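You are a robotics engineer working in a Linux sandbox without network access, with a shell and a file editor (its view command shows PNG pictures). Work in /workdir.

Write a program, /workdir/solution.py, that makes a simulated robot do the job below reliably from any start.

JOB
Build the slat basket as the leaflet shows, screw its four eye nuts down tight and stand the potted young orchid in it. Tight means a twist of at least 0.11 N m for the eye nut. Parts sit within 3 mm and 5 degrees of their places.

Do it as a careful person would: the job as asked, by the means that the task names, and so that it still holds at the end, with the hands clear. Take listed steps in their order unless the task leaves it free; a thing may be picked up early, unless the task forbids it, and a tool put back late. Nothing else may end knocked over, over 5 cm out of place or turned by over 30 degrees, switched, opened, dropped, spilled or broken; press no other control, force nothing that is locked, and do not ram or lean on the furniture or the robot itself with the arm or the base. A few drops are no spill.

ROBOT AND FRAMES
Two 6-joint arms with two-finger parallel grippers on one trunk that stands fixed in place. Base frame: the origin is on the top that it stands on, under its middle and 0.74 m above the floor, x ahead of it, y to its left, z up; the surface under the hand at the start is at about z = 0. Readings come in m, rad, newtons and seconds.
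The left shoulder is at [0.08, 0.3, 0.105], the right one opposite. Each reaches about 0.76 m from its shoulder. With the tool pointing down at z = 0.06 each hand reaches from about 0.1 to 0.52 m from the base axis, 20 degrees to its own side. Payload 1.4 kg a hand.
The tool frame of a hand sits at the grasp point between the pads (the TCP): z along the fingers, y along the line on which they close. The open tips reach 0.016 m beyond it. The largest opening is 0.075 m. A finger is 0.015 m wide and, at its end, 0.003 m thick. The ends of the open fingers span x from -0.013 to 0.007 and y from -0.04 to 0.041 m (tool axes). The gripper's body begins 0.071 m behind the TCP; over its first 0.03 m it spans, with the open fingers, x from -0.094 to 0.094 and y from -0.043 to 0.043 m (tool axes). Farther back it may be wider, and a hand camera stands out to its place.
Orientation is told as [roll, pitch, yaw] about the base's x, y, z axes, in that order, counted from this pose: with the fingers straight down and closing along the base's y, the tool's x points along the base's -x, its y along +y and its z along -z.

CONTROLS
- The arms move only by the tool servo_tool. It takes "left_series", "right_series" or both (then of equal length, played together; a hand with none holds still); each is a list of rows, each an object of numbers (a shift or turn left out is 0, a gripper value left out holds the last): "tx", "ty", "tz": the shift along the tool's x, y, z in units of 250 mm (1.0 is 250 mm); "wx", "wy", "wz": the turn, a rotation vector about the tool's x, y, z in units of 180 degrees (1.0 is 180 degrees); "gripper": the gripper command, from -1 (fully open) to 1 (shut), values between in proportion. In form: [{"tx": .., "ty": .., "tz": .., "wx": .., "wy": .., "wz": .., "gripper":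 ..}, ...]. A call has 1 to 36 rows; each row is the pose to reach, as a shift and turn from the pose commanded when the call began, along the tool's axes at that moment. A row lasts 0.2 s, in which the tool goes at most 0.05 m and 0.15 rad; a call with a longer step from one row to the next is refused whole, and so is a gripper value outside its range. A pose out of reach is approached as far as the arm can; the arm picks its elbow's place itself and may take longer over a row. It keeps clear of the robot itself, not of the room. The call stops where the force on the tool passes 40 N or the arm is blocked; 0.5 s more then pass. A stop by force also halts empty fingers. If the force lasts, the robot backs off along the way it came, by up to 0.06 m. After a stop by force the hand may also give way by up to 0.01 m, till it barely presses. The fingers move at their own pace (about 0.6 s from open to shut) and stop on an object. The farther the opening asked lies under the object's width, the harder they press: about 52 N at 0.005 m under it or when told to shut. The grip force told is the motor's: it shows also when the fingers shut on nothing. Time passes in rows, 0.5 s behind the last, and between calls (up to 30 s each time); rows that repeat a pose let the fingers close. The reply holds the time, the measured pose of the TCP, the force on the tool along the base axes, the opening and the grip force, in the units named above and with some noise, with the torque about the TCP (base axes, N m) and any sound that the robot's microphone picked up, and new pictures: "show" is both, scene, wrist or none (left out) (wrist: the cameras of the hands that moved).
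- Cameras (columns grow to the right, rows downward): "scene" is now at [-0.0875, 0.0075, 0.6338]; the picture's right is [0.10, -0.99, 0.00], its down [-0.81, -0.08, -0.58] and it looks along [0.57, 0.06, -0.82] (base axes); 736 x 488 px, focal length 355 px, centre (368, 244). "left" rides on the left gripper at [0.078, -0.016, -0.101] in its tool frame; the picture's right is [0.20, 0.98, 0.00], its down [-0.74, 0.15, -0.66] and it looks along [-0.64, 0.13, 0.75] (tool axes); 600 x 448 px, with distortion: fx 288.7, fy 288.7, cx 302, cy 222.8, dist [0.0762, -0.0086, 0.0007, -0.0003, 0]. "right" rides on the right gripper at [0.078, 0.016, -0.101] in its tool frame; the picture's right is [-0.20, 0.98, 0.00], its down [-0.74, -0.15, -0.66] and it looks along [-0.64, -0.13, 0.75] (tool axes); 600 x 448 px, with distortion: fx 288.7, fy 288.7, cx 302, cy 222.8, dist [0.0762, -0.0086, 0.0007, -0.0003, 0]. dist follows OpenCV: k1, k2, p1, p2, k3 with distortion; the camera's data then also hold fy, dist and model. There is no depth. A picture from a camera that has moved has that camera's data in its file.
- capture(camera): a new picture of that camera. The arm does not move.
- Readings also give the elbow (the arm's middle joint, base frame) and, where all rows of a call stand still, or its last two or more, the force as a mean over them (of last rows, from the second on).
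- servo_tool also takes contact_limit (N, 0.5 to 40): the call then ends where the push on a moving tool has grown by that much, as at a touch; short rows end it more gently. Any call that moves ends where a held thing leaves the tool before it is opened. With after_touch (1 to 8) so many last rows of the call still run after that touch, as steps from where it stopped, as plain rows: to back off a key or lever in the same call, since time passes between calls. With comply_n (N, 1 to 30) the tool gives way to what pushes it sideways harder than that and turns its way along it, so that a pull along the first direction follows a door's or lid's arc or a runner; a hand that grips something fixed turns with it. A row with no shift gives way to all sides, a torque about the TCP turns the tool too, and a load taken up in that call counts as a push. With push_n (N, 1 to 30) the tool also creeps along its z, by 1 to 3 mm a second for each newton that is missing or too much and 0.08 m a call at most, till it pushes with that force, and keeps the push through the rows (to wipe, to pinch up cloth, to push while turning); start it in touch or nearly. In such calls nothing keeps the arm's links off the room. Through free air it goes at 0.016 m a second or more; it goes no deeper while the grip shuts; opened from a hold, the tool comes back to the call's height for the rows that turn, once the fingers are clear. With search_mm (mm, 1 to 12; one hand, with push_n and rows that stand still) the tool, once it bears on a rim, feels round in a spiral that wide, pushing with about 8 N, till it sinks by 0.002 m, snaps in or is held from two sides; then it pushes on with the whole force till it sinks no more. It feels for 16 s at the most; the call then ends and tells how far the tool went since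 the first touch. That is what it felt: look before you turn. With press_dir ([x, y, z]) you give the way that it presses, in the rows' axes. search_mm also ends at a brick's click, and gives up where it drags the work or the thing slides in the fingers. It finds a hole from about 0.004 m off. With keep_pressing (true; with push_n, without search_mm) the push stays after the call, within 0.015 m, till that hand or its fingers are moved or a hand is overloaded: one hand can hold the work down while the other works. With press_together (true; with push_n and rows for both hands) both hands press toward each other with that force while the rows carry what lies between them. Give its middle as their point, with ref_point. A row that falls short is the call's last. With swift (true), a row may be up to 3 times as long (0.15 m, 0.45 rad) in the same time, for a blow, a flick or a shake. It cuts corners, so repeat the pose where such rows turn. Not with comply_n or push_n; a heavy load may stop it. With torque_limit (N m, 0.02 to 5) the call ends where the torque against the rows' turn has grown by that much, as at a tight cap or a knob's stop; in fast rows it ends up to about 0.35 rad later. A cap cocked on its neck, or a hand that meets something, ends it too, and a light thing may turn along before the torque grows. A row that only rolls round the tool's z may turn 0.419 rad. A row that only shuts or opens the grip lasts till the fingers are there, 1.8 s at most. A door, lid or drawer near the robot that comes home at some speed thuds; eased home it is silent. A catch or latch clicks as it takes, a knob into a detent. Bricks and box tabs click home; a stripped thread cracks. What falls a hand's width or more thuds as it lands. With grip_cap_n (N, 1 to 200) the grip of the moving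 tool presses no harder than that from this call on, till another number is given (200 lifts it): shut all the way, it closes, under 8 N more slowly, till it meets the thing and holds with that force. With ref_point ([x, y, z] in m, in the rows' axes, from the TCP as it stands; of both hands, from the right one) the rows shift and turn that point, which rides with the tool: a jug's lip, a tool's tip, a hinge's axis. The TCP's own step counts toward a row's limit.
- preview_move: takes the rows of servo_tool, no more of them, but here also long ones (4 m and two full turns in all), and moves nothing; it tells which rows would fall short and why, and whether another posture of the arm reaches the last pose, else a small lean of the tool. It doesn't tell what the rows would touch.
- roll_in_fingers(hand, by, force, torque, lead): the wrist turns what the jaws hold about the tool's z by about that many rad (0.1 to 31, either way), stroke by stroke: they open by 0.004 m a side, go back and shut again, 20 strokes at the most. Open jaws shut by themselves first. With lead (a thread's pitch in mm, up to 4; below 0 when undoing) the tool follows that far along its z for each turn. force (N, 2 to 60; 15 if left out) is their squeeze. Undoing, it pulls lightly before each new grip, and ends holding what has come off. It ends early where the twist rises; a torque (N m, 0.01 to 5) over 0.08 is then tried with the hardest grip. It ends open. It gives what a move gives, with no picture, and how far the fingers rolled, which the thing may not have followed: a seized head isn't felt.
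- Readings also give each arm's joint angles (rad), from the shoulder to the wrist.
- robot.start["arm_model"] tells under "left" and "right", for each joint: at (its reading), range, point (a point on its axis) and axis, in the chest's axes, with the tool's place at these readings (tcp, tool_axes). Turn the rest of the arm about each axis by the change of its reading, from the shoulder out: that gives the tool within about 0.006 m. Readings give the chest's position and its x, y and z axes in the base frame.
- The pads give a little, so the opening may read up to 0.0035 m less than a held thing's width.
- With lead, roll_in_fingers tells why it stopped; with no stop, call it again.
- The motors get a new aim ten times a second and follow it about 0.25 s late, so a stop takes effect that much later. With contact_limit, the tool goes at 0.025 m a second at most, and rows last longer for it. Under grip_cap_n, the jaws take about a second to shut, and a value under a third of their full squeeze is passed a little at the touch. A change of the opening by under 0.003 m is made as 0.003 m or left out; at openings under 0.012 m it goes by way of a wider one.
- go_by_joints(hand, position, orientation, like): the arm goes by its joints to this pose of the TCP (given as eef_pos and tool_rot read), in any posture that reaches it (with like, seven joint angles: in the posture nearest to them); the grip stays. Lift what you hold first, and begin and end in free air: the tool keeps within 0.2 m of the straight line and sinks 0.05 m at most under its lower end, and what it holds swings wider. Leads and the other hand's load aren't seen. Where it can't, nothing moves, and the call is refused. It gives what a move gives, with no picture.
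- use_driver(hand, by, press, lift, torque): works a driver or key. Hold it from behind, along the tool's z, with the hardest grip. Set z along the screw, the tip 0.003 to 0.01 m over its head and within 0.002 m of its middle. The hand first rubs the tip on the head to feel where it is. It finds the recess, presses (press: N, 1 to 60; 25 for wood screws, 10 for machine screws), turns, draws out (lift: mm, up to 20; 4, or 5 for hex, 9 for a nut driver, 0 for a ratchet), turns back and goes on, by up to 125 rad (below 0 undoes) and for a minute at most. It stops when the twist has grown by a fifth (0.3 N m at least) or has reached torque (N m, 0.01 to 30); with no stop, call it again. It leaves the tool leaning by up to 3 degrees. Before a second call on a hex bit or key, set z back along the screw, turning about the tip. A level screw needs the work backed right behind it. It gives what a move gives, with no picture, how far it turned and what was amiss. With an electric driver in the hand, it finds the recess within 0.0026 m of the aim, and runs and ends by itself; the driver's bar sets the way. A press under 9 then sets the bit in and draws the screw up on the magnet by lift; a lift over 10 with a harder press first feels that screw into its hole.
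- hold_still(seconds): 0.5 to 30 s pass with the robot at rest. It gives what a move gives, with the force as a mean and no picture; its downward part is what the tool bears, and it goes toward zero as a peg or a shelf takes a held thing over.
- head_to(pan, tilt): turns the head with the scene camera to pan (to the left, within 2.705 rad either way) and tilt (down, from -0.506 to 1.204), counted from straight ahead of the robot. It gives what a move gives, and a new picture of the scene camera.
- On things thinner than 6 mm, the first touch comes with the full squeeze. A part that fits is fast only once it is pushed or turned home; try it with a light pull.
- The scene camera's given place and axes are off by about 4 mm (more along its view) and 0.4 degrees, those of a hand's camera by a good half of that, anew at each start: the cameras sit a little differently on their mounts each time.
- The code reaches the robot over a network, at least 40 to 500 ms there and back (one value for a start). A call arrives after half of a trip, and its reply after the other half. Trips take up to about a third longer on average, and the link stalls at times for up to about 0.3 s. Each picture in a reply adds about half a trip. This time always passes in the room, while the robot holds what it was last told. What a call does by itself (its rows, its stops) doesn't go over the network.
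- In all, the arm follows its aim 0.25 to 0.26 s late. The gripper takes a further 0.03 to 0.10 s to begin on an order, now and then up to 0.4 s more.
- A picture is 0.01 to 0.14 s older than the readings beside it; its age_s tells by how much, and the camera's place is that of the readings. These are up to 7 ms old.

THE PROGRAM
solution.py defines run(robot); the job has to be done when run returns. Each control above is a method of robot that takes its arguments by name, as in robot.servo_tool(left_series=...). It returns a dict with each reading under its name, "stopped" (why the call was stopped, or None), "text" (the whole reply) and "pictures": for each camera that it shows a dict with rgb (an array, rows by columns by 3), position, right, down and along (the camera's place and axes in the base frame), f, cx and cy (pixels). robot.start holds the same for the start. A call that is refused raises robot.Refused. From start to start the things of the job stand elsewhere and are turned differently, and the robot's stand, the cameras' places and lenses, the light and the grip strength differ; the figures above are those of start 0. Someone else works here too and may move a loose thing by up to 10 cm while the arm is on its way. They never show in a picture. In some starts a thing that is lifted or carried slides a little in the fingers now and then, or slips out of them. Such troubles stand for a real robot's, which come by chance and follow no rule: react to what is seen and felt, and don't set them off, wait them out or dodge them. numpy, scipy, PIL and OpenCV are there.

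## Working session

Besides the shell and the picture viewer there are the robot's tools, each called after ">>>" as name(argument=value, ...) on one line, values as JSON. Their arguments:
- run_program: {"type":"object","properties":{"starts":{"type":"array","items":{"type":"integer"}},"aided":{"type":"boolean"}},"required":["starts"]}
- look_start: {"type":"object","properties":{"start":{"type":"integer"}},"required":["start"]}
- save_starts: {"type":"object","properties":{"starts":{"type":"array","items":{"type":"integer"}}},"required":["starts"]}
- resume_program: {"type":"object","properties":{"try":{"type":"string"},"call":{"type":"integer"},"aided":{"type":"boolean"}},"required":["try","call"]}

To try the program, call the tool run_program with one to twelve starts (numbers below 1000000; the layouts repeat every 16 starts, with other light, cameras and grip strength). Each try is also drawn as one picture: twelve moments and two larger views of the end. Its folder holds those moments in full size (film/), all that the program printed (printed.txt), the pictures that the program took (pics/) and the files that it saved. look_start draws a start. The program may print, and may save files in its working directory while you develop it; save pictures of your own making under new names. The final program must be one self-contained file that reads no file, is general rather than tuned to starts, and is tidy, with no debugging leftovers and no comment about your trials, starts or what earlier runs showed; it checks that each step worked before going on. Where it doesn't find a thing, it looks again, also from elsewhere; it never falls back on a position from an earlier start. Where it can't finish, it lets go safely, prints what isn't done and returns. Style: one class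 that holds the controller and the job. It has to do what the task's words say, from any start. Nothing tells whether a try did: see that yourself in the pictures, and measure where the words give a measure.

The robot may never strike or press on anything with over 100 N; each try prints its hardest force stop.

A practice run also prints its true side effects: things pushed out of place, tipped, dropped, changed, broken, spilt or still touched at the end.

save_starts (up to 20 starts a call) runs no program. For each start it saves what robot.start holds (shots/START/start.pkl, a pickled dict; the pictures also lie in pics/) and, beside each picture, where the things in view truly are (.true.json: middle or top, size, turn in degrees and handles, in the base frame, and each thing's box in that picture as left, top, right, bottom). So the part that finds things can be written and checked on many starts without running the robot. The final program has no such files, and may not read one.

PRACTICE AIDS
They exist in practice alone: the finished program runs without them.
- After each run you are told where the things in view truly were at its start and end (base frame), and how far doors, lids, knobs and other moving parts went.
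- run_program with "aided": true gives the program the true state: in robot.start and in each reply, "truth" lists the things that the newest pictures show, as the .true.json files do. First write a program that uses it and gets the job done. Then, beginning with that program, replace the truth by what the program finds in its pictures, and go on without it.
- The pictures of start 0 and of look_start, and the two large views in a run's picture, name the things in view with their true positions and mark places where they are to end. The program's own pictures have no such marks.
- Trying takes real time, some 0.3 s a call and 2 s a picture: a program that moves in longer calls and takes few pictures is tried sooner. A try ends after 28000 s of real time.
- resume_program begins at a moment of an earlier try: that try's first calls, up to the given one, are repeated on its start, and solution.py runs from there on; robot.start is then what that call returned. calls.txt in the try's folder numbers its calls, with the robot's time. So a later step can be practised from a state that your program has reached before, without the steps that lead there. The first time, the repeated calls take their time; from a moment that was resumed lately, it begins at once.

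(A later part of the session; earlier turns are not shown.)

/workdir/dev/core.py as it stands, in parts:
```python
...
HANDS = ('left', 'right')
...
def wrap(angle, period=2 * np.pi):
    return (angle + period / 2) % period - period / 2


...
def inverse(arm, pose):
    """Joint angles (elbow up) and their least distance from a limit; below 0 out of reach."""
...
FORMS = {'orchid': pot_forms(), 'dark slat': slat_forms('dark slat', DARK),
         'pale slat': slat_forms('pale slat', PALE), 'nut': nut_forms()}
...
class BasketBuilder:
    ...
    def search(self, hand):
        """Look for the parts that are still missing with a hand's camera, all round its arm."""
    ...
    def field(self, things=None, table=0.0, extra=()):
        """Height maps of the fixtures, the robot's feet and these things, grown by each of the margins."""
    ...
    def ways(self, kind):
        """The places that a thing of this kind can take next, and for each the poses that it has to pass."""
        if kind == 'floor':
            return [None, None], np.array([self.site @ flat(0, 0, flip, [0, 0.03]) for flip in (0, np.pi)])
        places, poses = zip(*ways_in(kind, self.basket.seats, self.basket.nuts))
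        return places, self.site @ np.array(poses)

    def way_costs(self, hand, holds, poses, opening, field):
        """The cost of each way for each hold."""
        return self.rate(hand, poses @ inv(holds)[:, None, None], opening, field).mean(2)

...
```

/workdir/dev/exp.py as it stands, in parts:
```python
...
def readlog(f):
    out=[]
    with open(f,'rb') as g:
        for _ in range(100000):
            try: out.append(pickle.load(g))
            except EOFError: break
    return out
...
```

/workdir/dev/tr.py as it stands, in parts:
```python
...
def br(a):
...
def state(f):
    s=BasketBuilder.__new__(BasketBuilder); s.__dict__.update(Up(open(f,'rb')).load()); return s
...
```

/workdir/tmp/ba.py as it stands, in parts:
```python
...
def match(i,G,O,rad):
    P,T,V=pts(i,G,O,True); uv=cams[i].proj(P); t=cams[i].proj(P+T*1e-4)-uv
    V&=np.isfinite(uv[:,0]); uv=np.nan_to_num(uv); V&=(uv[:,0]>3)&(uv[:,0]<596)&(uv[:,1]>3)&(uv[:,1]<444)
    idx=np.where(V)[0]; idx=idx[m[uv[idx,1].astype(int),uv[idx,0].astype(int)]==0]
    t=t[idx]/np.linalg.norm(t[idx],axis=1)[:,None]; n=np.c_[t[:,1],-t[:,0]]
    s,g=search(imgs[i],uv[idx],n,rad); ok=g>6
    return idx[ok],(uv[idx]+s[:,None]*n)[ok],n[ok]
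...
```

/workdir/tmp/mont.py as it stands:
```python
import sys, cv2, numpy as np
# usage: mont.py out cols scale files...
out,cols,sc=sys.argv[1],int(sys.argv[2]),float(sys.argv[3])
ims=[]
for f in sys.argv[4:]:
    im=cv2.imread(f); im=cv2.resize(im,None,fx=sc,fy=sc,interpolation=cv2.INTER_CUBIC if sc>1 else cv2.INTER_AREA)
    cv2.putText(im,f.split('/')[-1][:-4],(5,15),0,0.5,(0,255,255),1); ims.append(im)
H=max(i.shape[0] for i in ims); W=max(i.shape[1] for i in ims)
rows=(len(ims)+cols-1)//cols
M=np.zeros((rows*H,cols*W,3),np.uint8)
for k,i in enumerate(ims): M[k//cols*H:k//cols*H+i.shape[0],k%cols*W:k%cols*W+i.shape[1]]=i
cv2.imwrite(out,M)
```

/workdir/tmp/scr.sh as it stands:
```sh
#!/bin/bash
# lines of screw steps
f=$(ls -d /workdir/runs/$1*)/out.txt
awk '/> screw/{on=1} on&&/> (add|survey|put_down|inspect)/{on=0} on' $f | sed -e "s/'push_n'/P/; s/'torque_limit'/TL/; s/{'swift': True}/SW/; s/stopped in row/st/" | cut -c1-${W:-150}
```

View /workdir/tmp/o.png

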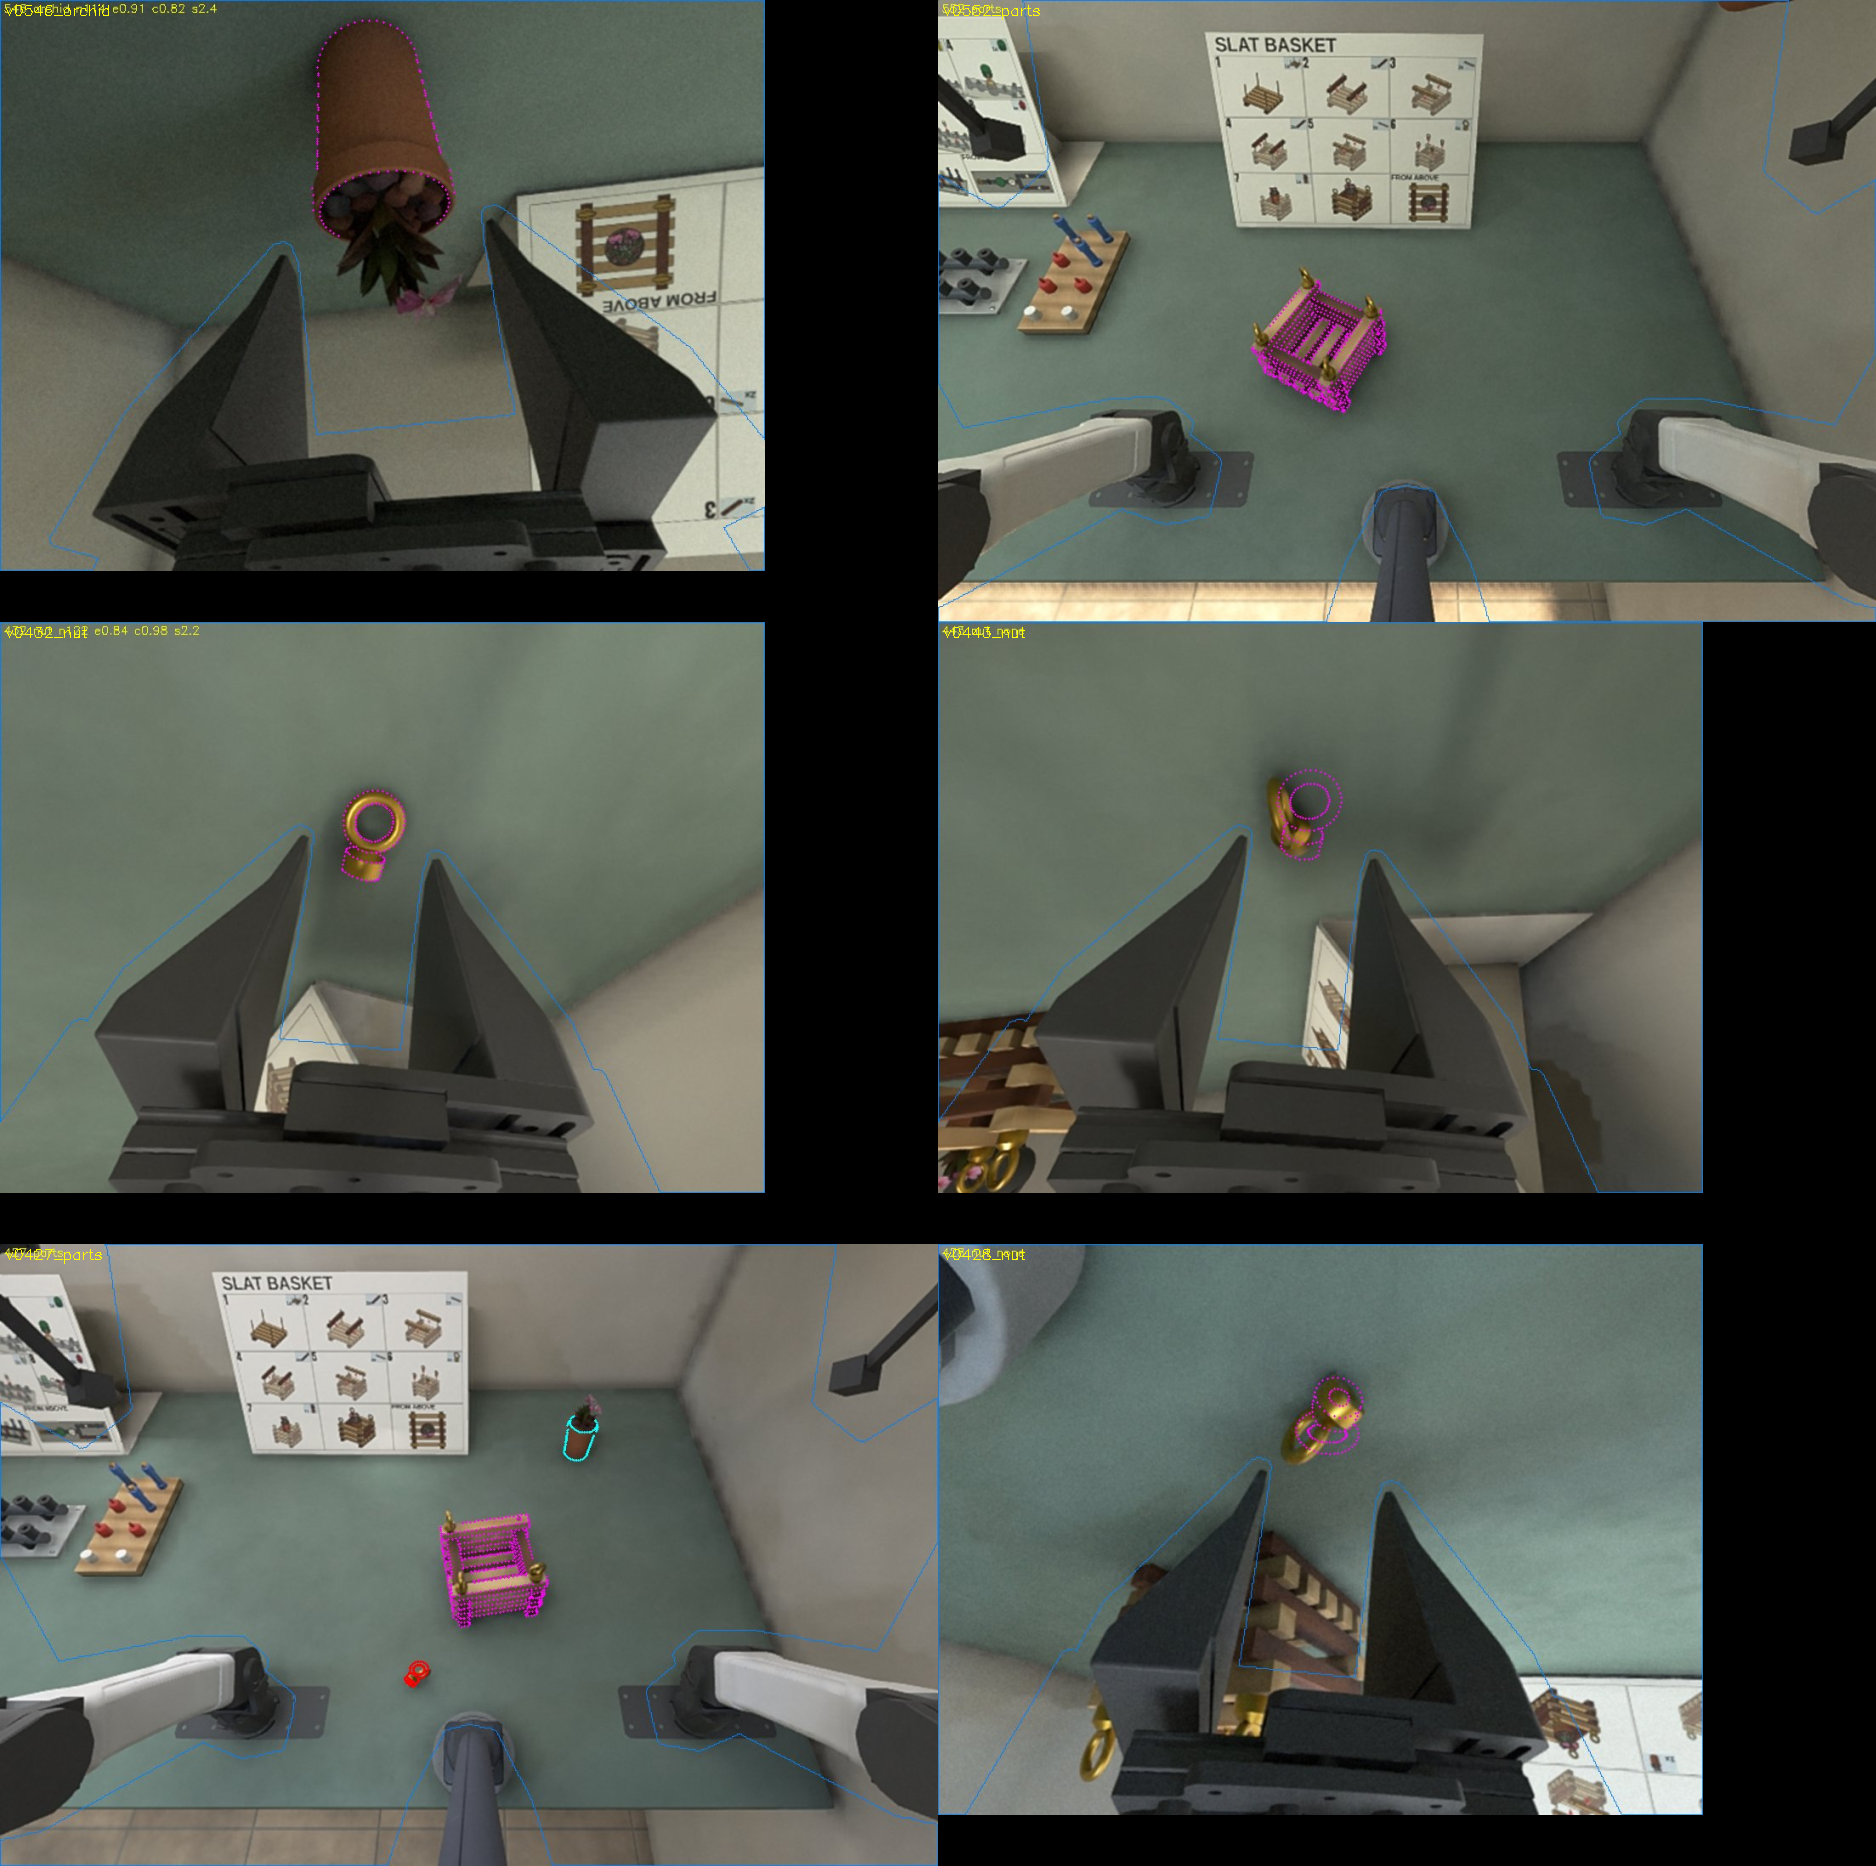

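```bash
cd /workdir; cat > tmp/ng.py <<'E'
import sys,glob,re; sys.path.insert(0,'/workdir/dev')
from tr import *
for d in sorted(sum((glob.glob('/workdir/runs/%s*'%a) for a in sys.argv[1:]),[])):
    L=open(d+'/out.txt').read().split('\n'); log={e[0]:e for e in readlog(d+'/log.pkl')}; out=[]
    for i,l in enumerate(L):
        m=re.match(r' *(\d+) .*> grasp (\w+) nut~\(([-\d.]+),([-\d.]+),([-\d.]+) y(-?\d+) t(\d+)\) (\d+)',l)
        if m:
            seg=L[i:i+16]; gap=next((re.search(r'lower (\S+)',x).group(1) for x in seg if '< lower' in x),'?'); w=next((x.split(' w ')[1][:6] for x in seg if 'grip_cap' in x),'?')
            k=next((j for j,x in enumerate(seg) if 'grip_cap' in x),0); bad='!!' in seg[k+1]; tr=re.search(r'TRUE d(\S+)',L[i-1]); e=re.search(r' e(\S+)',L[i-1])
            out.append('%s%s g%s z%s gap%.1f w%.1f'%('!!' if bad else '',m.group(1),m.group(8),m.group(5),1000*float(gap) if gap!='?' else -99,1000*float(w) if w!='?' else -1))
    print(d[-7:],' | '.join(out))
E
python3 tmp/ng.py 037 034; python3 - <<'E'
import sys; sys.path.insert(0,'/workdir/dev')
from tr import *
import glob
for r,n in (('037_start39',443),('037_start37',428),('037_start36',553)):
    print([t for e in readlog('/workdir/runs/%s/log.pkl'%r) if e[0]==n for t in e[3]['truth'] if 'nut' in t['name'] and t['centre'][2]<0.05])
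s=state('/workdir/runs/037_start34/st0481.pkl'); s.__dict__.setdefault('dismissed',[]); print(br(s.basket),s.basket.nuts,[len(a.shunned) for a in s.arms.values()])
f=FORMS['nut'][0]; P=s.ways('nut')[1]
for h in HANDS:
    T=P@inv(f.holds[0]); a,m=inverse(s.arms[h],T); k=m.min(1).argmax(); print(h,m[k].round(3),a[k].round(2),s.arms[h].errors[:6].round(3),s.way_costs(h,f.holds[:1],P,0.017,s.field(s.parts)).min())
E
W=150 tmp/lg 037_start36 54 62 | head -24
```

```text
start28 9 g1 z11.8 gap4.6 w-1.0 | 15 g17 z11.0 gap-1.3 w25.2 | 170 g1 z6.6 gap0.3 w25.2 | 242 g20 z9.4 gap-0.5 w24.8 | 251 g1 z8.5 gap-0.3 w25.2 | 322 g5 z9.5 gap-1.1 w24.8 | 331 g1 z7.9 gap0.7 w25.2 | 405 g6 z9.9 gap3.0 w24.8 | 415 g1 z9.0 gap0.8 w25.2
start29 
start30 9 g0 z13.2 gap-99.0 w-1.0 | 18 g1 z10.8 gap0.7 w25.1 | 254 g1 z8.4 gap-1.3 w25.1 | 326 g23 z8.8 gap-1.7 w25.1 | 335 g1 z8.1 gap-1.1 w25.1 | 413 g7 z8.3 gap0.8 w24.8 | 423 g1 z6.7 gap-1.0 w25.1
start31 169 g1 z7.6 gap0.4 w25.1 | 246 g0 z11.0 gap-2.0 w25.1 | 254 g8 z13.0 gap0.2 w25.1 | 264 g17 z8.4 gap-0.4 w25.1 | 273 g1 z7.4 gap0.3 w25.1 | 356 g4 z8.5 gap4.2 w-1.0 | 363 g2 z8.1 gap1.6 w25.1 | 374 g1 z7.1 gap0.2 w25.1
start32 215 g0 z8.8 gap-1.7 w25.0 | 296 g1 z8.1 gap-0.4 w25.0 | 369 g23 z16.2 gap-1.6 w25.0 | 380 g0 z7.4 gap-3.1 w25.0 | 388 g0 z7.0 gap-2.0 w25.0 | 469 g0 z12.2 gap-0.5 w25.0
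start33 195 g0 z6.3 gap-0.7 w24.9 | 270 g5 z7.4 gap-1.3 w24.9 | 281 g0 z3.6 gap-0.3 w24.9 | 358 g23 z10.3 gap-0.1 w25.2 | 369 g0 z7.7 gap-3.0 w24.9 | 470 g23 z5.7 gap-0.4 w24.9 | 481 g0 z8.3 gap-2.8 w24.9
start34 175 g0 z11.0 gap-1.2 w24.9 | 256 g8 z9.8 gap-2.2 w24.9 | 265 g0 z10.3 gap-3.0 w24.9 | 342 g23 z12.0 gap-2.3 w24.9 | 352 g0 z8.1 gap-1.6 w24.9 | 427 g5 z12.1 gap-1.9 w24.9 | 436 g1 z8.8 gap-1.3 w24.9
start35 174 g0 z15.1 gap-1.3 w25.1 | 252 g5 z8.8 gap-1.4 w25.1 | 262 g1 z5.4 gap-2.2 w25.1 | 341 g14 z10.7 gap-0.1 w25.1 | 350 g1 z6.4 gap-0.7 w25.1 | 425 g17 z11.8 gap0.7 w25.1 | 434 g1 z5.7 gap-1.3 w25.1
start36 187 g1 z10.4 gap0.1 w25.1 | 208 g5 z10.5 gap-0.6 w25.1 | 217 g1 z10.6 gap0.7 w25.1 | 294 g2 z10.0 gap2.3 w25.1 | 306 g1 z7.9 gap0.5 w25.1 | 383 g5 z12.9 gap-0.9 w25.1 | 393 g1 z7.6 gap-0.8 w25.1 | 412 g1 z10.8 gap0.4 w25.1 | 423 g20 z8.5 gap-0.9 w25.1 | 433 g1 z8.7 gap0.5 w25.1
start37 161 g1 z6.9 gap1.5 w25.2 | 232 g17 z8.1 gap-1.0 w25.2 | 241 g1 z8.0 gap2.4 w25.2 | 316 g5 z8.5 gap-3.3 w25.2 | 325 g1 z7.6 gap-0.7 w25.2 | 399 g23 z7.7 gap-2.4 w25.0 | 409 g0 z9.4 gap-0.8 w25.2
start38 
start39 169 g1 z8.4 gap-0.5 w25.0 | 243 g20 z8.9 gap-1.9 w25.0 | 253 g1 z6.8 gap0.0 w24.8 | 340 g23 z7.8 gap-0.7 w25.0 | 351 g1 z8.7 gap0.6 w25.0 | !!432 g7 z8.9 gap1.1 w4.7
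[{'name': 'eye nut', 'centre': [0.528, 0.362, 0.012], 'size': [0.028, 0.017, 0.037], 'yaw': -76.0, 'tilt': 77, 'foot_top_z': [-0.006, 0.03]}]
[{'name': 'eye nut', 'centre': [0.106, 0.075, 0.012], 'size': [0.028, 0.017, 0.037], 'yaw': -65.0, 'tilt': 77, 'foot_top_z': [-0.006, 0.03]}]
[{'name': 'eye nut', 'centre': [0.424, 0.461, 0.012], 'size': [0.028, 0.017, 0.037], 'yaw': -172.0, 'tilt': 77, 'foot_top_z': [-0.006, 0.03]}]
floor(229.8,-66.0,0.0 y73 t0) [0, 1, 2] [0, 0]
left [ 0.025 -0.052 -0.075  0.03   0.06 ] [[-0.85  0.58  1.04  1.52 -0.    1.34]
 [-0.9   0.74  0.8   1.6  -0.    0.51]
 [-0.99  0.77  0.74  1.62 -0.   -0.29]
 [-1.05  0.62  1.    1.52 -0.   -1.11]
 [-1.06  0.44  1.28  1.42 -0.   -1.99]] [-0.004  0.004  0.004  0.014  0.061  0.008] inf
right [0.085 0.06  0.048 0.097 0.125] [[ 0.96  0.36  1.36  1.42 -0.    1.36]
 [ 0.91  0.49  1.2   1.45 -0.    0.54]
 [ 0.81  0.52  1.17  1.46 -0.   -0.26]
 [ 0.74  0.41  1.32  1.41 -0.   -1.06]
 [ 0.73  0.26  1.52  1.36 -0.   -1.94]] [-0.    -0.004  0.003 -0.028  0.016 -0.009] inf
  55  171.7   sight floor n433 e0.86 c0.93 s3.1(231.5,-86.8,0.5 y46 t0) moved [3.4 5.  0.5] TRUE d(2.5,-3.8) z49.0 yaw-134 tilt0
  56  176.7   sight floor n498 e0.87 c0.85 s1.6(233.8,-87.9,1.3 y46 t0) moved [ 2.  -0.4  1.3] TRUE d(4.8,-4.9) z49.0 yaw-134 tilt0
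  57  180.8   sight floor n445 e0.85 c0.83 s2.8(233.0,-87.0,0.9 y46 t0) moved [1.7 0.6 0.9] TRUE d(4.0,-4.0) z49.0 yaw-134 tilt0
  57  180.8  > choose_grip [pale slat(112.8,-117.6,7.5 y140 t0)]
  57  180.8  < choose_grip [right pale slat(112.8,-117.6,7.5 y140 t0) 3] cpu 0.0
  57  180.8  > take right pale slat(112.8,-117.6,7.5 y140 t0) 3
  58  185.0   sight pale slat n73 e0.89 c0.86 s10.3(110.3,-120.9,10.9 y139 t0) moved [-2.5 -3.3  3.4] TRUE d(-0.7,-5.9) z8.0 yaw139 tilt0
  58  185.0   holes 0.8244631
  58  185.0   > grasp right pale slat(110.3,-120.9,10.9 y139 t0) 3
  59  187.7    > lower right (107.5,-124.2,27.0 y-41 t15) 0 0.1200 8
  60  189.1    < lower -0.0002 cpu 0.0
  62  192.1   sight_load True [-0.  -0.4 -0.2] [-1.1 -0.9  0.8]
  62  192.1  < take True cpu 2.4
  62  192.1  > choose_way right dark slat
  62  192.1  > put_down right
  62  192.1   > choose_spot right
  62  192.1   < choose_spot [pale slat (312.6,34.9,0.0 y-36 t0) (312.6,34.9,7.5 y-36 t0)] cpu 0.3
  62  192.1   > lay right (312.6,34.9,7.5 y-36 t0)
  62  192.1    !! Setback there is no free way to a pose
  62  192.1 > put_down right
  62  192.1  > choose_spot right
  62  192.1  < choose_spot [pale slat (381.3,-42.3,0.0 y-27 t0) (381.3,-42.3,7.5 y-27 t0)] cpu 0.2
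  62  192.1  > lay right (381.3,-42.3,7.5 y-27 t0)
  62  192.1   !! Setback there is no free way to a pose
```

```bash
cd /workdir; cat > tmp/mv.py <<'E'
import sys,glob; sys.path.insert(0,'/workdir/dev')
from tr import *
for d in sorted(sum((glob.glob('/workdir/runs/%s*'%a) for a in sys.argv[1:]),[])):
    last=None; out=[]
    for e in readlog(d+'/log.pkl'):
        t=[t for t in e[3].get('truth',[]) if 'floor' in t['name']]
        if t:
            c=np.r_[t[0]['centre'],t[0]['yaw']]
            if last is not None and (norm(c[:2]-last[:2])>0.006 or abs(wrap(c[3]-last[3],360))>5) and c[2]<0.051 and last[2]<0.051: out.append('%d:(%.0f,%.0f,%.0f)'%(e[0],*(1000*(c-last)[:2]),wrap(c[3]-last[3],360)))
            last=c
    print(d[-11:],' '.join(out))
E
python3 tmp/mv.py 037 034; W=170 tmp/lg 037_start39 267 271 all | head -20;  W=170 tmp/lg 037_start35 242 246 | head -12; W=170 tmp/lg 037_start33 376 392 | grep -v "^.\{12\} *[<>] \(choose\|lower\)" | head -30
```

```text
034_start28 
034_start29 
034_start30 
034_start31 356:(1,8,-3)
037_start32 
037_start33 
037_start34 
037_start35 
037_start36 
037_start37 
037_start38 
037_start39 
 267  592.1     . L 3 {'contact_limit': 8} (295.4,283.5,29.7 y124 t0) F [1.6, -0.4, 0.7] Tz -0.03 w 0.0299 
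 267  592.1    < lower 0.0002 cpu 0.0
 268  593.5    . L 3 {'grip_cap_n': 200} (294.8,283.4,29.2 y124 t0) F [0.4, 0.4, 1.2] Tz 0.04 w 0.0049 
 269  594.7   . L 3  (294.4,283.2,62.3 y124 t0) F [0.1, 0.0, -0.6] Tz -0.02 w 0.0049 
 269  594.7   sight_load True [-0.  -0.1 -0. ] [-0.9  0.1  0.3]
 269  594.7  < take True cpu 0.7
 269  594.7  > choose_way left nut
 269  594.7  < choose_way [2 (52.0,52.0,105.0 y90 t0)] cpu 0.0
 269  594.7  > gauge left (34.0,52.0,90.0 y90 t0)
 270  598.8   . L 16  (184.2,62.1,137.1 y-149 t0) F [0.7, -0.4, 1.0] Tz 0.01 w 0.0049 
 270  598.8   > compare left 0.0060
 270  598.8    sight_load True [-0.   0.1 -0. ] [-0.7  0.6 -1.3]
 270  598.8    sight floor None moved [0. 0. 0.] TRUE d(-28.9,9.6) z49.0 yaw101 tilt0
 270  598.8    !! Setback the basket is not where it was seen
 270  598.8 > put_down left
 270  598.8  > choose_spot left
 270  598.8  < choose_spot [nut (393.2,202.5,0.0 y-115 t0) (393.2,202.5,0.0 y-115 t0)] cpu 0.1
 270  598.8  > lay left (393.2,202.5,0.0 y-115 t0)
 271  603.0   . L 11  (393.5,201.1,58.4 y-115 t0) F [0.0, 0.1, -0.6] Tz 0.01 w 0.0049 
 271  603.0   sight_load True [ 0. -0.  0.] [ 0.7 -0.5  1. ]
 242  585.9 > add nut
 242  585.9  > choose_grip [nut~(145.7,-210.3,10.1 y170 t77) nut~(327.4,-69.8,10.1 y-110 t77) nut~(196.9,108.8,10.1 y-130 t77)]
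 242  585.9  < choose_grip [left nut~(327.4,-69.8,10.1 y-110 t77) 5] cpu 0.1
 242  585.9  > take left nut~(327.4,-69.8,10.1 y-110 t77) 5
 243  589.3   sight nut None moved [0. 0. 0.] TRUE d(-3.4,1.3) z6.0 yaw-114 tilt103
 243  589.3   parts ['orchid(219.8,-322.7,0.0 y0 t0)1.83', 'nut~(145.7,-210.3,10.1 y170 t77)1.92', 'nut~(196.9,108.8,10.1 y-130 t77)1.90'] missing [0, 0, 0, 1]
 243  589.3   !! Setback the nut is not where it was seen
 243  589.3 > survey
 245  595.6  > find_basket view
 245  595.6  < find_basket True cpu 0.6
 245  595.6  parts ['orchid(219.8,-322.7,0.0 y0 t0)1.83', 'nut~(145.7,-210.3,10.1 y170 t77)1.92', 'nut~(196.9,108.8,10.1 y-130 t77)1.90'] missing [0, 0, 0, 1]
 245  595.6  > search left
 379  871.0 > add nut
 379  871.0  > take left nut(170.6,-129.6,0.0 y-100 t0) 0
 381  879.8   sight nut n97 e0.71 c0.96 s1.4(174.8,-132.8,1.3 y-103 t0) moved [ 4.1 -3.2  1.3] TRUE d(-2.2,-8.8) z18.0 yaw-103 tilt0
 381  879.8   > grasp left nut(174.8,-132.8,1.3 y-103 t0) 0
 384  884.4    !! Setback the nut is not in the fingers
 385  885.9 > survey
 387  891.0  > find_basket view
 387  891.0  < find_basket True cpu 0.5
 387  891.0  parts ['orchid(333.6,-37.7,0.0 y-0 t0)1.82', 'nut~(482.9,9.0,10.1 y100 t77)1.95', 'nut(177.7,-130.6,0.0 y80 t0)1.97'] missing [0, 0, 0, 0]
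 387  891.0 > add nut
 387  891.0  > take left nut(177.7,-130.6,0.0 y80 t0) 1
 388  898.0   sight nut n97 e0.75 c0.96 s3.0(175.4,-134.0,2.0 y76 t0) moved [-2.3 -3.3  2. ] TRUE d(-2.6,-7.9) z18.0 yaw-102 tilt0
 388  898.0   > grasp left nut(175.4,-134.0,2.0 y76 t0) 1
 392  903.6    !! Setback the nut is not in the fingers
```

```bash
cd /workdir; W=150 tmp/lg 037_start33 382 384 all | grep '  \. '; W=150 tmp/lg 037_start33 389 392 all | grep '  \. '; W=150 tmp/lg 037_start33 493 496 all | grep '  \. '; W=150 tmp/lg 037_start32 399 402 all | grep '  \. '; python3 - <<'E'
import sys; sys.path.insert(0,'/workdir/dev')
from tr import *
for r in ('037_start39','037_start37','037_start32','037_start34'):
    out=[];last=None
    for e in readlog('/workdir/runs/%s/log.pkl'%r):
        t=[t for t in e[3].get('truth',[]) if 'floor' in t['name']]
        if t:
            c=np.r_[t[0]['centre'],t[0]['yaw']]
            if last is None or norm(c[:2]-last[:2])>0.005 or abs(c[3]-last[3])>4: out.append('%d:(%.0f,%.0f,%.0f)'%(e[0],*(1000*c[:2]),c[3])); last=c
    print(r,' '.join(out))
E
python3 tmp/mont.py tmp/o.png 2 0.6 runs/037_start39/v0270_floor.jpg runs/037_start35/v0243_nut.jpg runs/037_start33/v0381_nut.jpg runs/037_start38/v0206_slat.jpg
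```

```text
 382  881.8    . L 3  (173.8,-132.3,44.4 y77 t0) F [-0.4, -0.3, -0.4] Tz 0.0 w 0.0302 
 383  883.0     . L 3 {'contact_limit': 8} (174.8,-132.0,29.5 y77 t0) F [0.2, -1.8, 0.9] Tz -0.01 w 0.0302 
 384  884.4    . L 3 {'grip_cap_n': 200} (175.7,-133.0,30.7 y77 t0) F [-1.0, 2.9, -0.4] Tz -0.02 w 0.0154 
 389  900.1    . L 3  (176.5,-132.2,45.0 y76 t0) F [-0.3, -0.1, -0.7] Tz 0.01 w 0.0296 
 390  901.0    . L 1  (175.8,-134.9,45.6 y76 t0) F [-0.5, 1.9, -0.9] Tz -0.02 w 0.0296 
 391  902.2     . L 3 {'contact_limit': 8} (175.2,-133.6,30.6 y76 t0) F [0.2, -1.9, 0.5] Tz 0.01 w 0.0296 
 392  903.6    . L 3 {'grip_cap_n': 200} (174.7,-133.7,30.5 y76 t1) F [0.1, 1.1, -0.3] Tz 0.01 w 0.0154 
 493 1146.6   . L 20  (132.8,-118.6,67.0 y66 t0) F [-0.3, 0.4, -0.2] Tz 0.0 w 0.0299 
 494 1148.3    . L 3  (135.5,-121.5,45.2 y64 t0) F [-0.4, 0.6, 0.6] Tz 0.04 w 0.0299 
 495 1149.5     . L 3 {'contact_limit': 8} (134.3,-121.3,30.1 y64 t0) F [-0.2, -1.3, 0.0] Tz 0.01 w 0.0299 
 496 1150.9    . L 3 {'grip_cap_n': 200} (134.1,-122.0,30.3 y63 t0) F [0.1, 0.8, -0.8] Tz -0.01 w 0.0157 
 399  910.2   . L 20  (108.2,-77.0,67.1 y69 t0) F [0.1, -0.7, 1.0] Tz 0.02 w 0.0301 
 400  911.9    . L 3  (110.3,-74.1,45.0 y67 t0) F [-0.5, -0.5, 0.3] Tz -0.01 w 0.0301 
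 401  913.2     . L 3 {'contact_limit': 8} (109.8,-75.3,31.4 y67 t0) F [0.2, -0.3, 1.0] Tz -0.01 w 0.0301 
 402  914.7    . L 3 {'grip_cap_n': 200} (109.7,-74.9,31.2 y67 t0) F [0.3, -0.4, 1.2] Tz 0.01 w 0.0154 
037_start39 1:(384,14,91) 25:(251,59,119) 199:(256,59,118) 205:(261,57,113) 214:(267,56,108) 223:(272,54,104) 232:(276,51,100) 338:(272,47,97)
037_start37 1:(166,22,-6) 24:(258,-26,-74) 212:(257,-26,-79)
037_start32 1:(397,96,-84) 26:(232,118,-30) 159:(229,122,-29) 367:(229,115,-32) 510:(234,117,-28)
037_start34 1:(374,-171,87) 26:(227,-64,75) 251:(225,-70,78) 378:(227,-72,73) 405:(223,-75,70)
```

View /workdir/tmp/o.png

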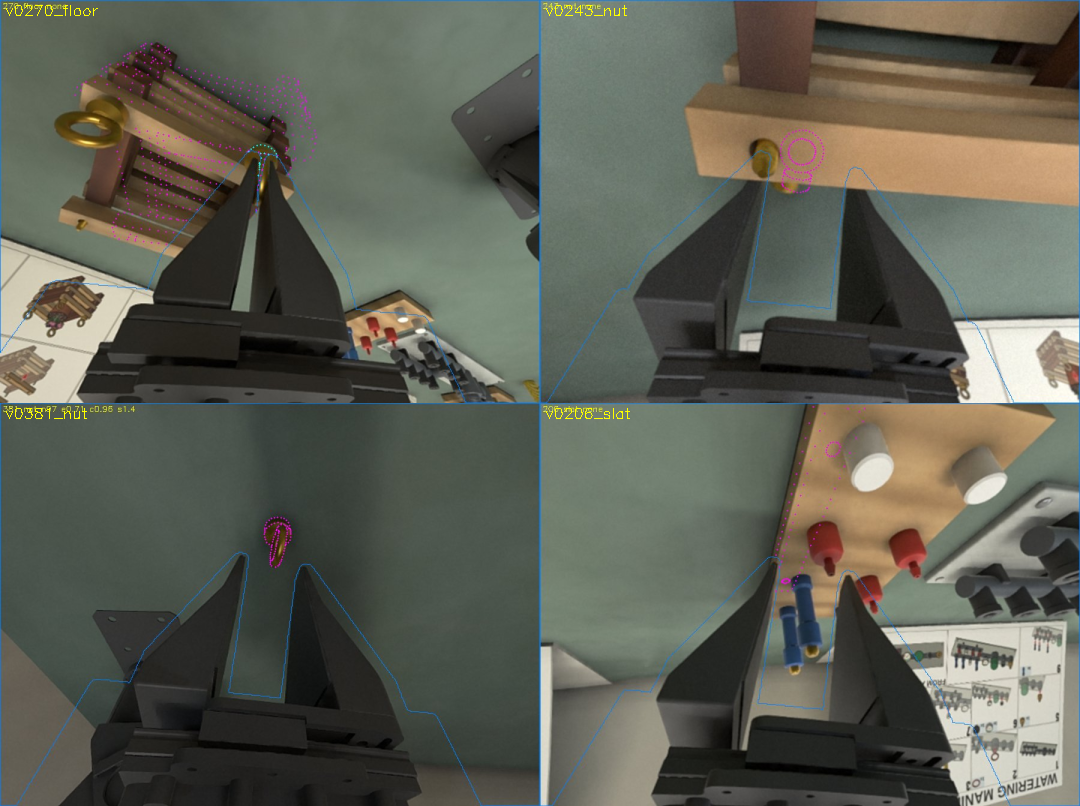

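```bash
cd /workdir; W=125 tmp/scr.sh 037_start39 | head -42 | cut -c1-125 | sed -e 's/{.*swift.: True}//' ; ls runs/037_start38/v00[01]*parts.jpg | tr '\n' ' '; python3 tmp/mont.py tmp/o.png 3 0.55 $(ls runs/037_start38/v01[45]*parts.jpg | head -9)
```

```text
 195  414.6  > screw right 0.0000
 196  417.1   . R 4 SW (228.4,-12.2,124.7 y-15 t1) F [-0.3, 1.6, 13.5] Tz -0.03 w 0.0049 
 197  418.5   . R 4 SW (228.6,-11.9,124.2 y-15 t1) F [-0.6, 1.0, 17.8] Tz -0.03 w 0.0049 
 198  419.9   . R 4 SW (229.4,-12.4,123.6 y-15 t1) F [-2.1, -2.1, 20.6] Tz -0.01 w 0.0049 
 199  423.7   . R 16 {'swift': True, TL: 0.13} (222.9,-12.8,122.5 y166 t1) F [3.5, -2.8, 19.8] Tz 0.01 w 0.0049 
 200  426.7   . R 11 SW (230.0,-11.1,125.0 y-15 t0) F [1.1, 1.6, -1.1] Tz 0.0 w 0.038 
 201  428.3   . R 4 SW (229.7,-12.6,122.0 y-15 t1) F [-2.6, -1.4, 21.5] Tz 0.04 w 0.0049 
 202  432.1   . R 16 {'swift': True, TL: 0.13} (222.1,-12.8,121.2 y166 t1) F [3.3, -1.9, 22.2] Tz 0.0 w 0.0049 
 203  435.1   . R 11 SW (230.5,-11.7,124.6 y-15 t1) F [1.0, 1.1, 0.5] Tz -0.03 w 0.0378 
 204  436.9   . R 4 SW (229.6,-13.9,120.2 y-14 t1) F [-2.2, -1.3, 24.3] Tz -0.04 w 0.0049 
 205  440.7   . R 16 {'swift': True, TL: 0.13} (221.7,-12.2,120.4 y165 t2) F [3.1, -0.4, 22.9] Tz 0.04 w 0.0049 
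 206  443.9   . R 11 SW (230.8,-10.7,125.5 y-14 t0) F [0.0, -0.2, -0.9] Tz -0.02 w 0.0378 
 207  445.5   . R 4 SW (230.0,-13.5,120.6 y-15 t2) F [-3.0, -0.4, 24.0] Tz -0.01 w 0.0049 
 208  449.7   . R 16 {'swift': True, TL: 0.13} (220.4,-11.9,120.8 y166 t2) F [3.0, -2.4, 24.3] Tz -0.01 w 0.0049 
 209  452.7   . R 11 SW (229.8,-11.5,124.7 y-14 t1) F [2.1, 1.7, 0.2] Tz 0.01 w 0.0378 
 210  454.3   . R 4 SW (229.7,-13.6,119.7 y-15 t2) F [-3.6, -1.2, 24.2] Tz -0.04 w 0.0049 
 211  458.1   . R 16 {'swift': True, TL: 0.13} (221.4,-11.8,120.6 y166 t2) F [2.1, -2.0, 25.5] Tz 0.0 w 0.0049 
 212  461.1   . R 11 SW (230.6,-10.6,125.5 y-15 t0) F [0.8, 1.6, 1.1] Tz 0.0 w 0.0378 
 213  462.7   . R 4 SW (229.5,-13.4,119.2 y-15 t2) F [-3.4, -0.5, 25.2] Tz -0.03 w 0.0049 
 214  466.7   . R 16 {'swift': True, TL: 0.13} (221.4,-11.7,119.9 y166 t2) F [2.9, -1.4, 24.2] Tz 0.01 w 0.0049 
 215  469.8   . R 11 SW (229.3,-10.7,124.2 y-15 t0) F [1.3, 0.7, 0.4] Tz -0.01 w 0.0378 
 216  471.4   . R 4 SW (228.9,-11.7,118.8 y-15 t2) F [-1.7, -1.3, 24.0] Tz 0.0 w 0.0049 
 217  475.6   . R 16 {'swift': True, TL: 0.13} (221.8,-11.8,119.6 y166 t2) F [1.9, -1.5, 24.4] Tz 0.04 w 0.0049 
 218  478.6   . R 11 SW (230.1,-10.5,125.0 y-15 t0) F [1.1, 1.3, 0.7] Tz 0.01 w 0.0378 
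 219  480.2   . R 4 SW (229.3,-12.8,118.7 y-15 t2) F [-2.5, -0.6, 24.5] Tz -0.03 w 0.0047 
 220  483.9   . R 16 {'swift': True, TL: 0.13} (222.2,-11.3,119.5 y166 t3) F [2.2, -2.0, 26.1] Tz 0.06 w 0.0049 
 221  486.9   . R 11 SW (229.8,-10.0,124.8 y-15 t0) F [1.0, 1.2, 0.5] Tz -0.01 w 0.0378 
 222  488.7   . R 4 SW (228.8,-11.9,118.5 y-15 t2) F [-2.4, -1.1, 24.4] Tz 0.03 w 0.0049 
 223  492.9   . R 16 {'swift': True, TL: 0.13} (223.6,-10.7,119.3 y166 t2) F [0.9, -1.9, 26.1] Tz 0.04 w 0.0049 
 224  496.1   . R 11 SW (230.7,-10.5,125.1 y-15 t0) F [0.1, -1.0, -1.4] Tz 0.01 w 0.0378 
 225  497.9   . R 4 SW (229.2,-12.1,118.9 y-15 t2) F [-1.7, -1.4, 25.4] Tz 0.0 w 0.0049 
 226  502.1   . R 16 {'swift': True, TL: 0.13} (222.3,-10.8,119.3 y166 t2) F [0.4, -0.2, 26.1] Tz 0.01 w 0.0049 
 227  505.1   . R 11 SW (230.3,-10.1,125.2 y-14 t1) F [0.0, 0.7, 0.7] Tz -0.02 w 0.0378 
 228  506.7   . R 4 SW (229.4,-12.0,118.9 y-15 t2) F [-1.9, -1.3, 26.0] Tz 0.02 w 0.0049 
 229  510.5   . R 16 {'swift': True, TL: 0.13} (222.9,-10.5,119.8 y166 t2) F [-0.2, -1.9, 25.3] Tz 0.02 w 0.0049 
 230  513.6   . R 11 SW (229.8,-10.5,124.8 y-14 t1) F [0.4, 0.5, -0.5] Tz 0.01 w 0.0378 
 231  515.2   . R 4 SW (228.5,-11.9,119.1 y-15 t2) F [-2.1, -1.3, 24.7] Tz -0.02 w 0.0047 
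 232  519.0   . R 16 {'swift': True, TL: 0.13} (223.3,-10.3,118.9 y166 t2) F [0.5, -2.7, 25.0] Tz 0.02 w 0.0049 
 233  522.0   . R 11 SW (229.7,-11.2,124.8 y-15 t1) F [0.2, 2.0, 0.6] Tz 0.0 w 0.0378 
 234  523.7   . R 4 SW (229.1,-12.3,118.9 y-15 t2) F [-1.9, -1.1, 25.2] Tz -0.04 w 0.0047 
 235  525.6   . R 16 {'swift': True, TL: 0.13} (229.9,-13.5,124.4 y-46 t3) F [0.0, 2.8, 12.4] Tz -0.04 w 0.0047 ['st 5 (right
 236  527.0   . R 4 SW (228.6,-15.1,117.6 y-46 t3) F [-4.1, 2.6, 34.8] Tz -0.01 w 0.0047 
runs/037_start38/v0003_parts.jpg runs/037_start38/v0009_parts.jpg runs/037_start38/v0010_parts.jpg runs/037_start38/v0011_parts.jpg runs/037_start38/v0012_parts.jpg runs/037_start38/v0019_parts.jpg 
```

View /workdir/tmp/o.png

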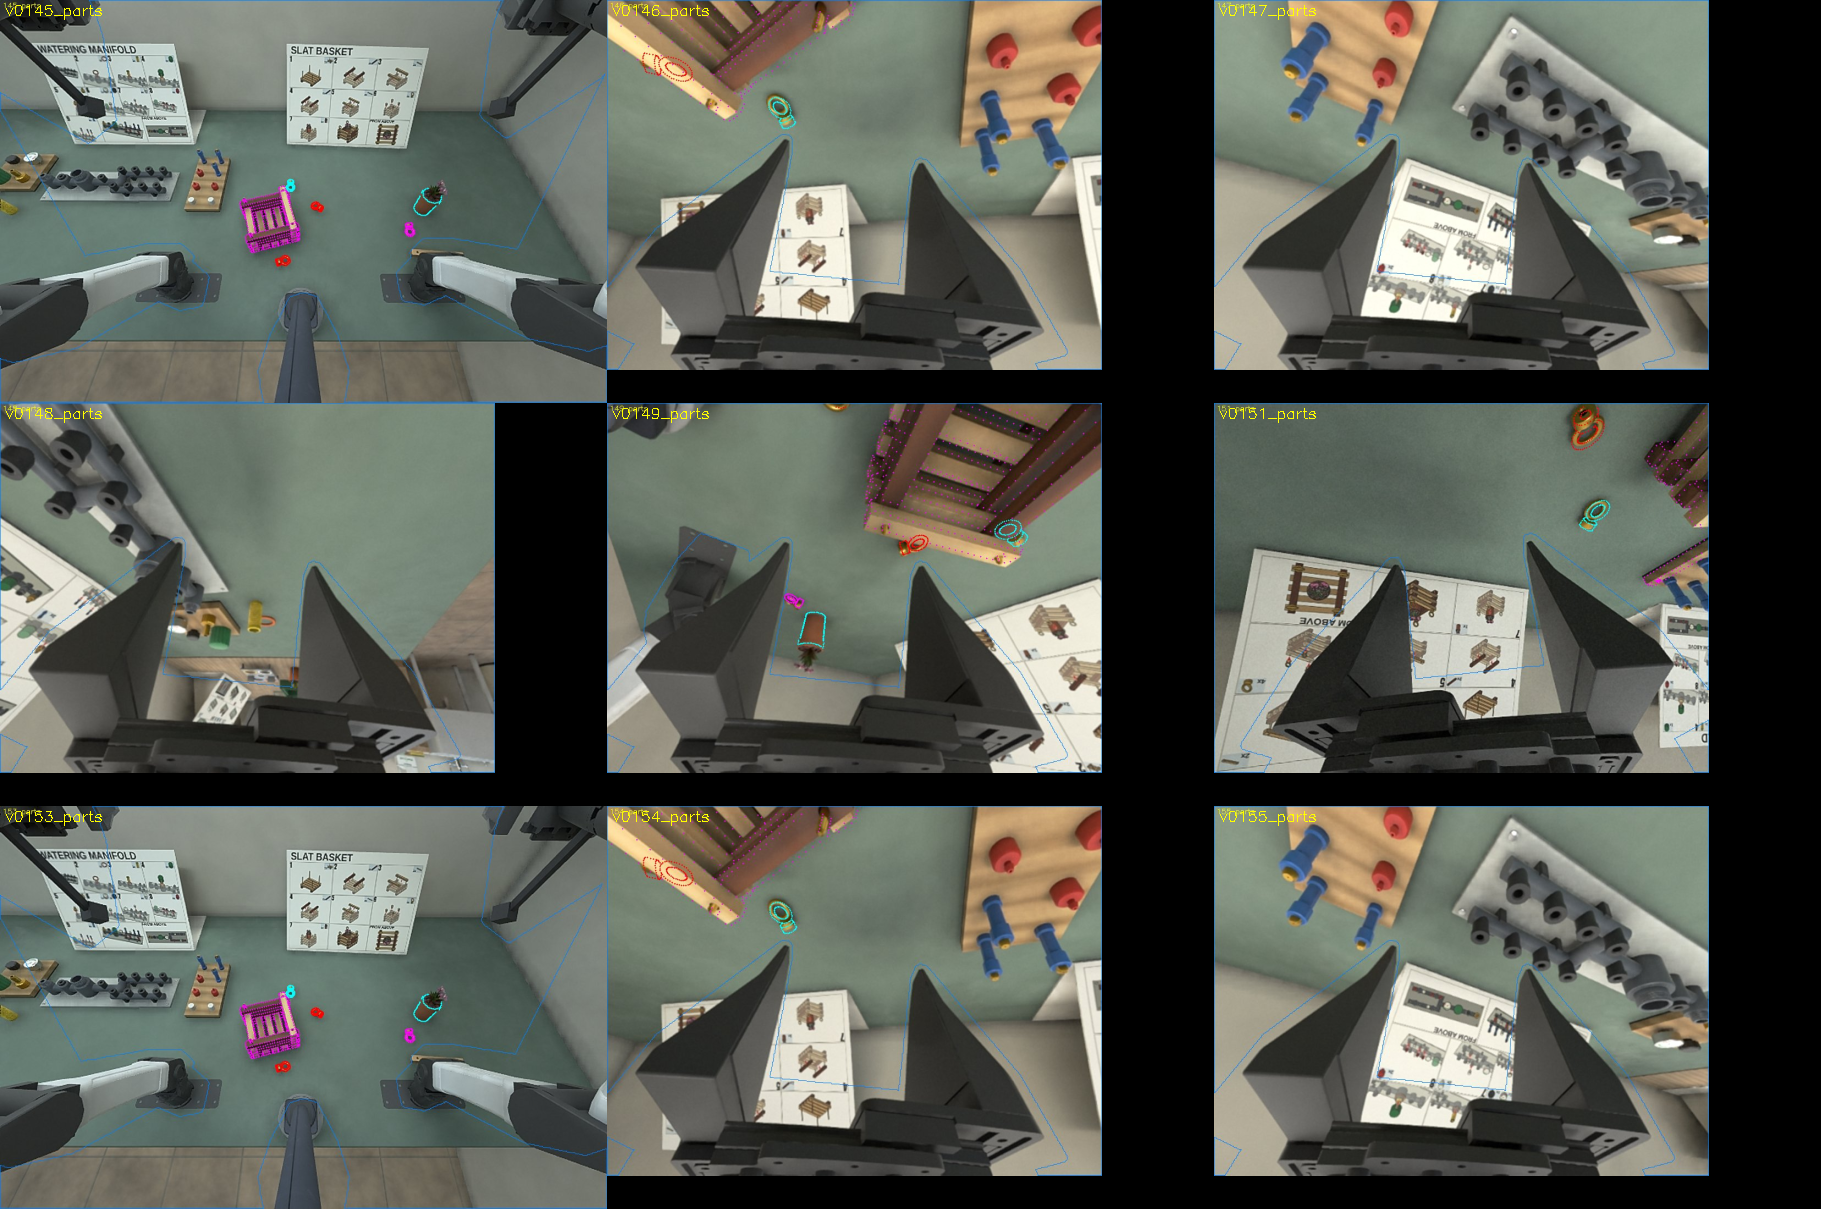

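```bash
cd /workdir; for d in runs/03[047]_start*; do echo -n "${d:5} False:$(grep -c '< take False' $d/out.txt) big:"; grep -E "sight (dark|pale|nut|orchid)" $d/out.txt | python3 -c "
import sys,re
o=[]
for l in sys.stdin:
    m=re.search(r'moved \[\s*(\S+)\s+(\S+)',l); t=re.search(r'TRUE d\((\S+),(\S+)\)',l)
    if (abs(float(m.group(1)))**2+abs(float(m.group(2)))**2)**.5>17 or 'None' in l: o.append(l.split()[0]+':'+l.split()[3]+('None' if 'None' in l else '(%s,%s)'%m.groups())+(t.group(0)[4:] if t else ''))
print(' '.join(o[:4]))"; done; cat runs/037_start33/printed.txt | head -5
```

```text
030_start18 False:0 big:
030_start19 False:1 big:180:nutNone d(18.7,1.4) 347:nutNone d(4.5,5.8)
030_start20 False:0 big:324:nutNone d(74.9,20.8) 327:nutNone d(74.9,20.8) 330:nutNone d(78.5,11.9) 333:nutNone d(74.9,20.8)
030_start21 False:0 big:383:nutNone d(49.3,-29.8) 394:nutNone d(52.7,-28.6) 405:nutNone d(50.5,-32.0) 416:nutNone d(53.6,-29.8)
034_start28 False:0 big:402:nutNone d(1.2,3.3)
034_start29 False:0 big:
034_start30 False:0 big:
034_start31 False:0 big:
037_start32 False:2 big:162:pale(4.8,31.1) d(-5.8,5.5) 190:pale(-0.3,-32.4) d(-4.7,1.4)
037_start33 False:0 big:
037_start34 False:0 big:
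037_start35 False:0 big:243:nutNone d(-3.4,1.3)
037_start36 False:6 big:84:pale(13.6,46.7) d(13.9,-16.8) 171:pale(-23.4,41.) d(-9.5,-3.9) 293:nutNone d(8.0,2.9) 507:nutNone d(8.0,2.9)
037_start37 False:1 big:62:pale(-21.8,50.7) d(-1.1,-8.5) 428:nutNone d(9.1,0.3) 451:nutNone d(8.9,0.8)
037_start38 False:0 big:206:paleNone d(139.6,123.5)
037_start39 False:1 big:439:nutNone d(1.8,0.5) 440:nutNone d(-277.1,361.9) 443:nutNone d(1.8,0.5) 446:nutNone d(1.8,0.5)
calls 582 sim 1355 real 2003 left {'orchid': 0, 'dark slat': 0, 'pale slat': 0, 'nut': 0}
384 grasp: the nut is not in the fingers
392 grasp: the nut is not in the fingers
496 grasp: the nut is not in the fingers
```

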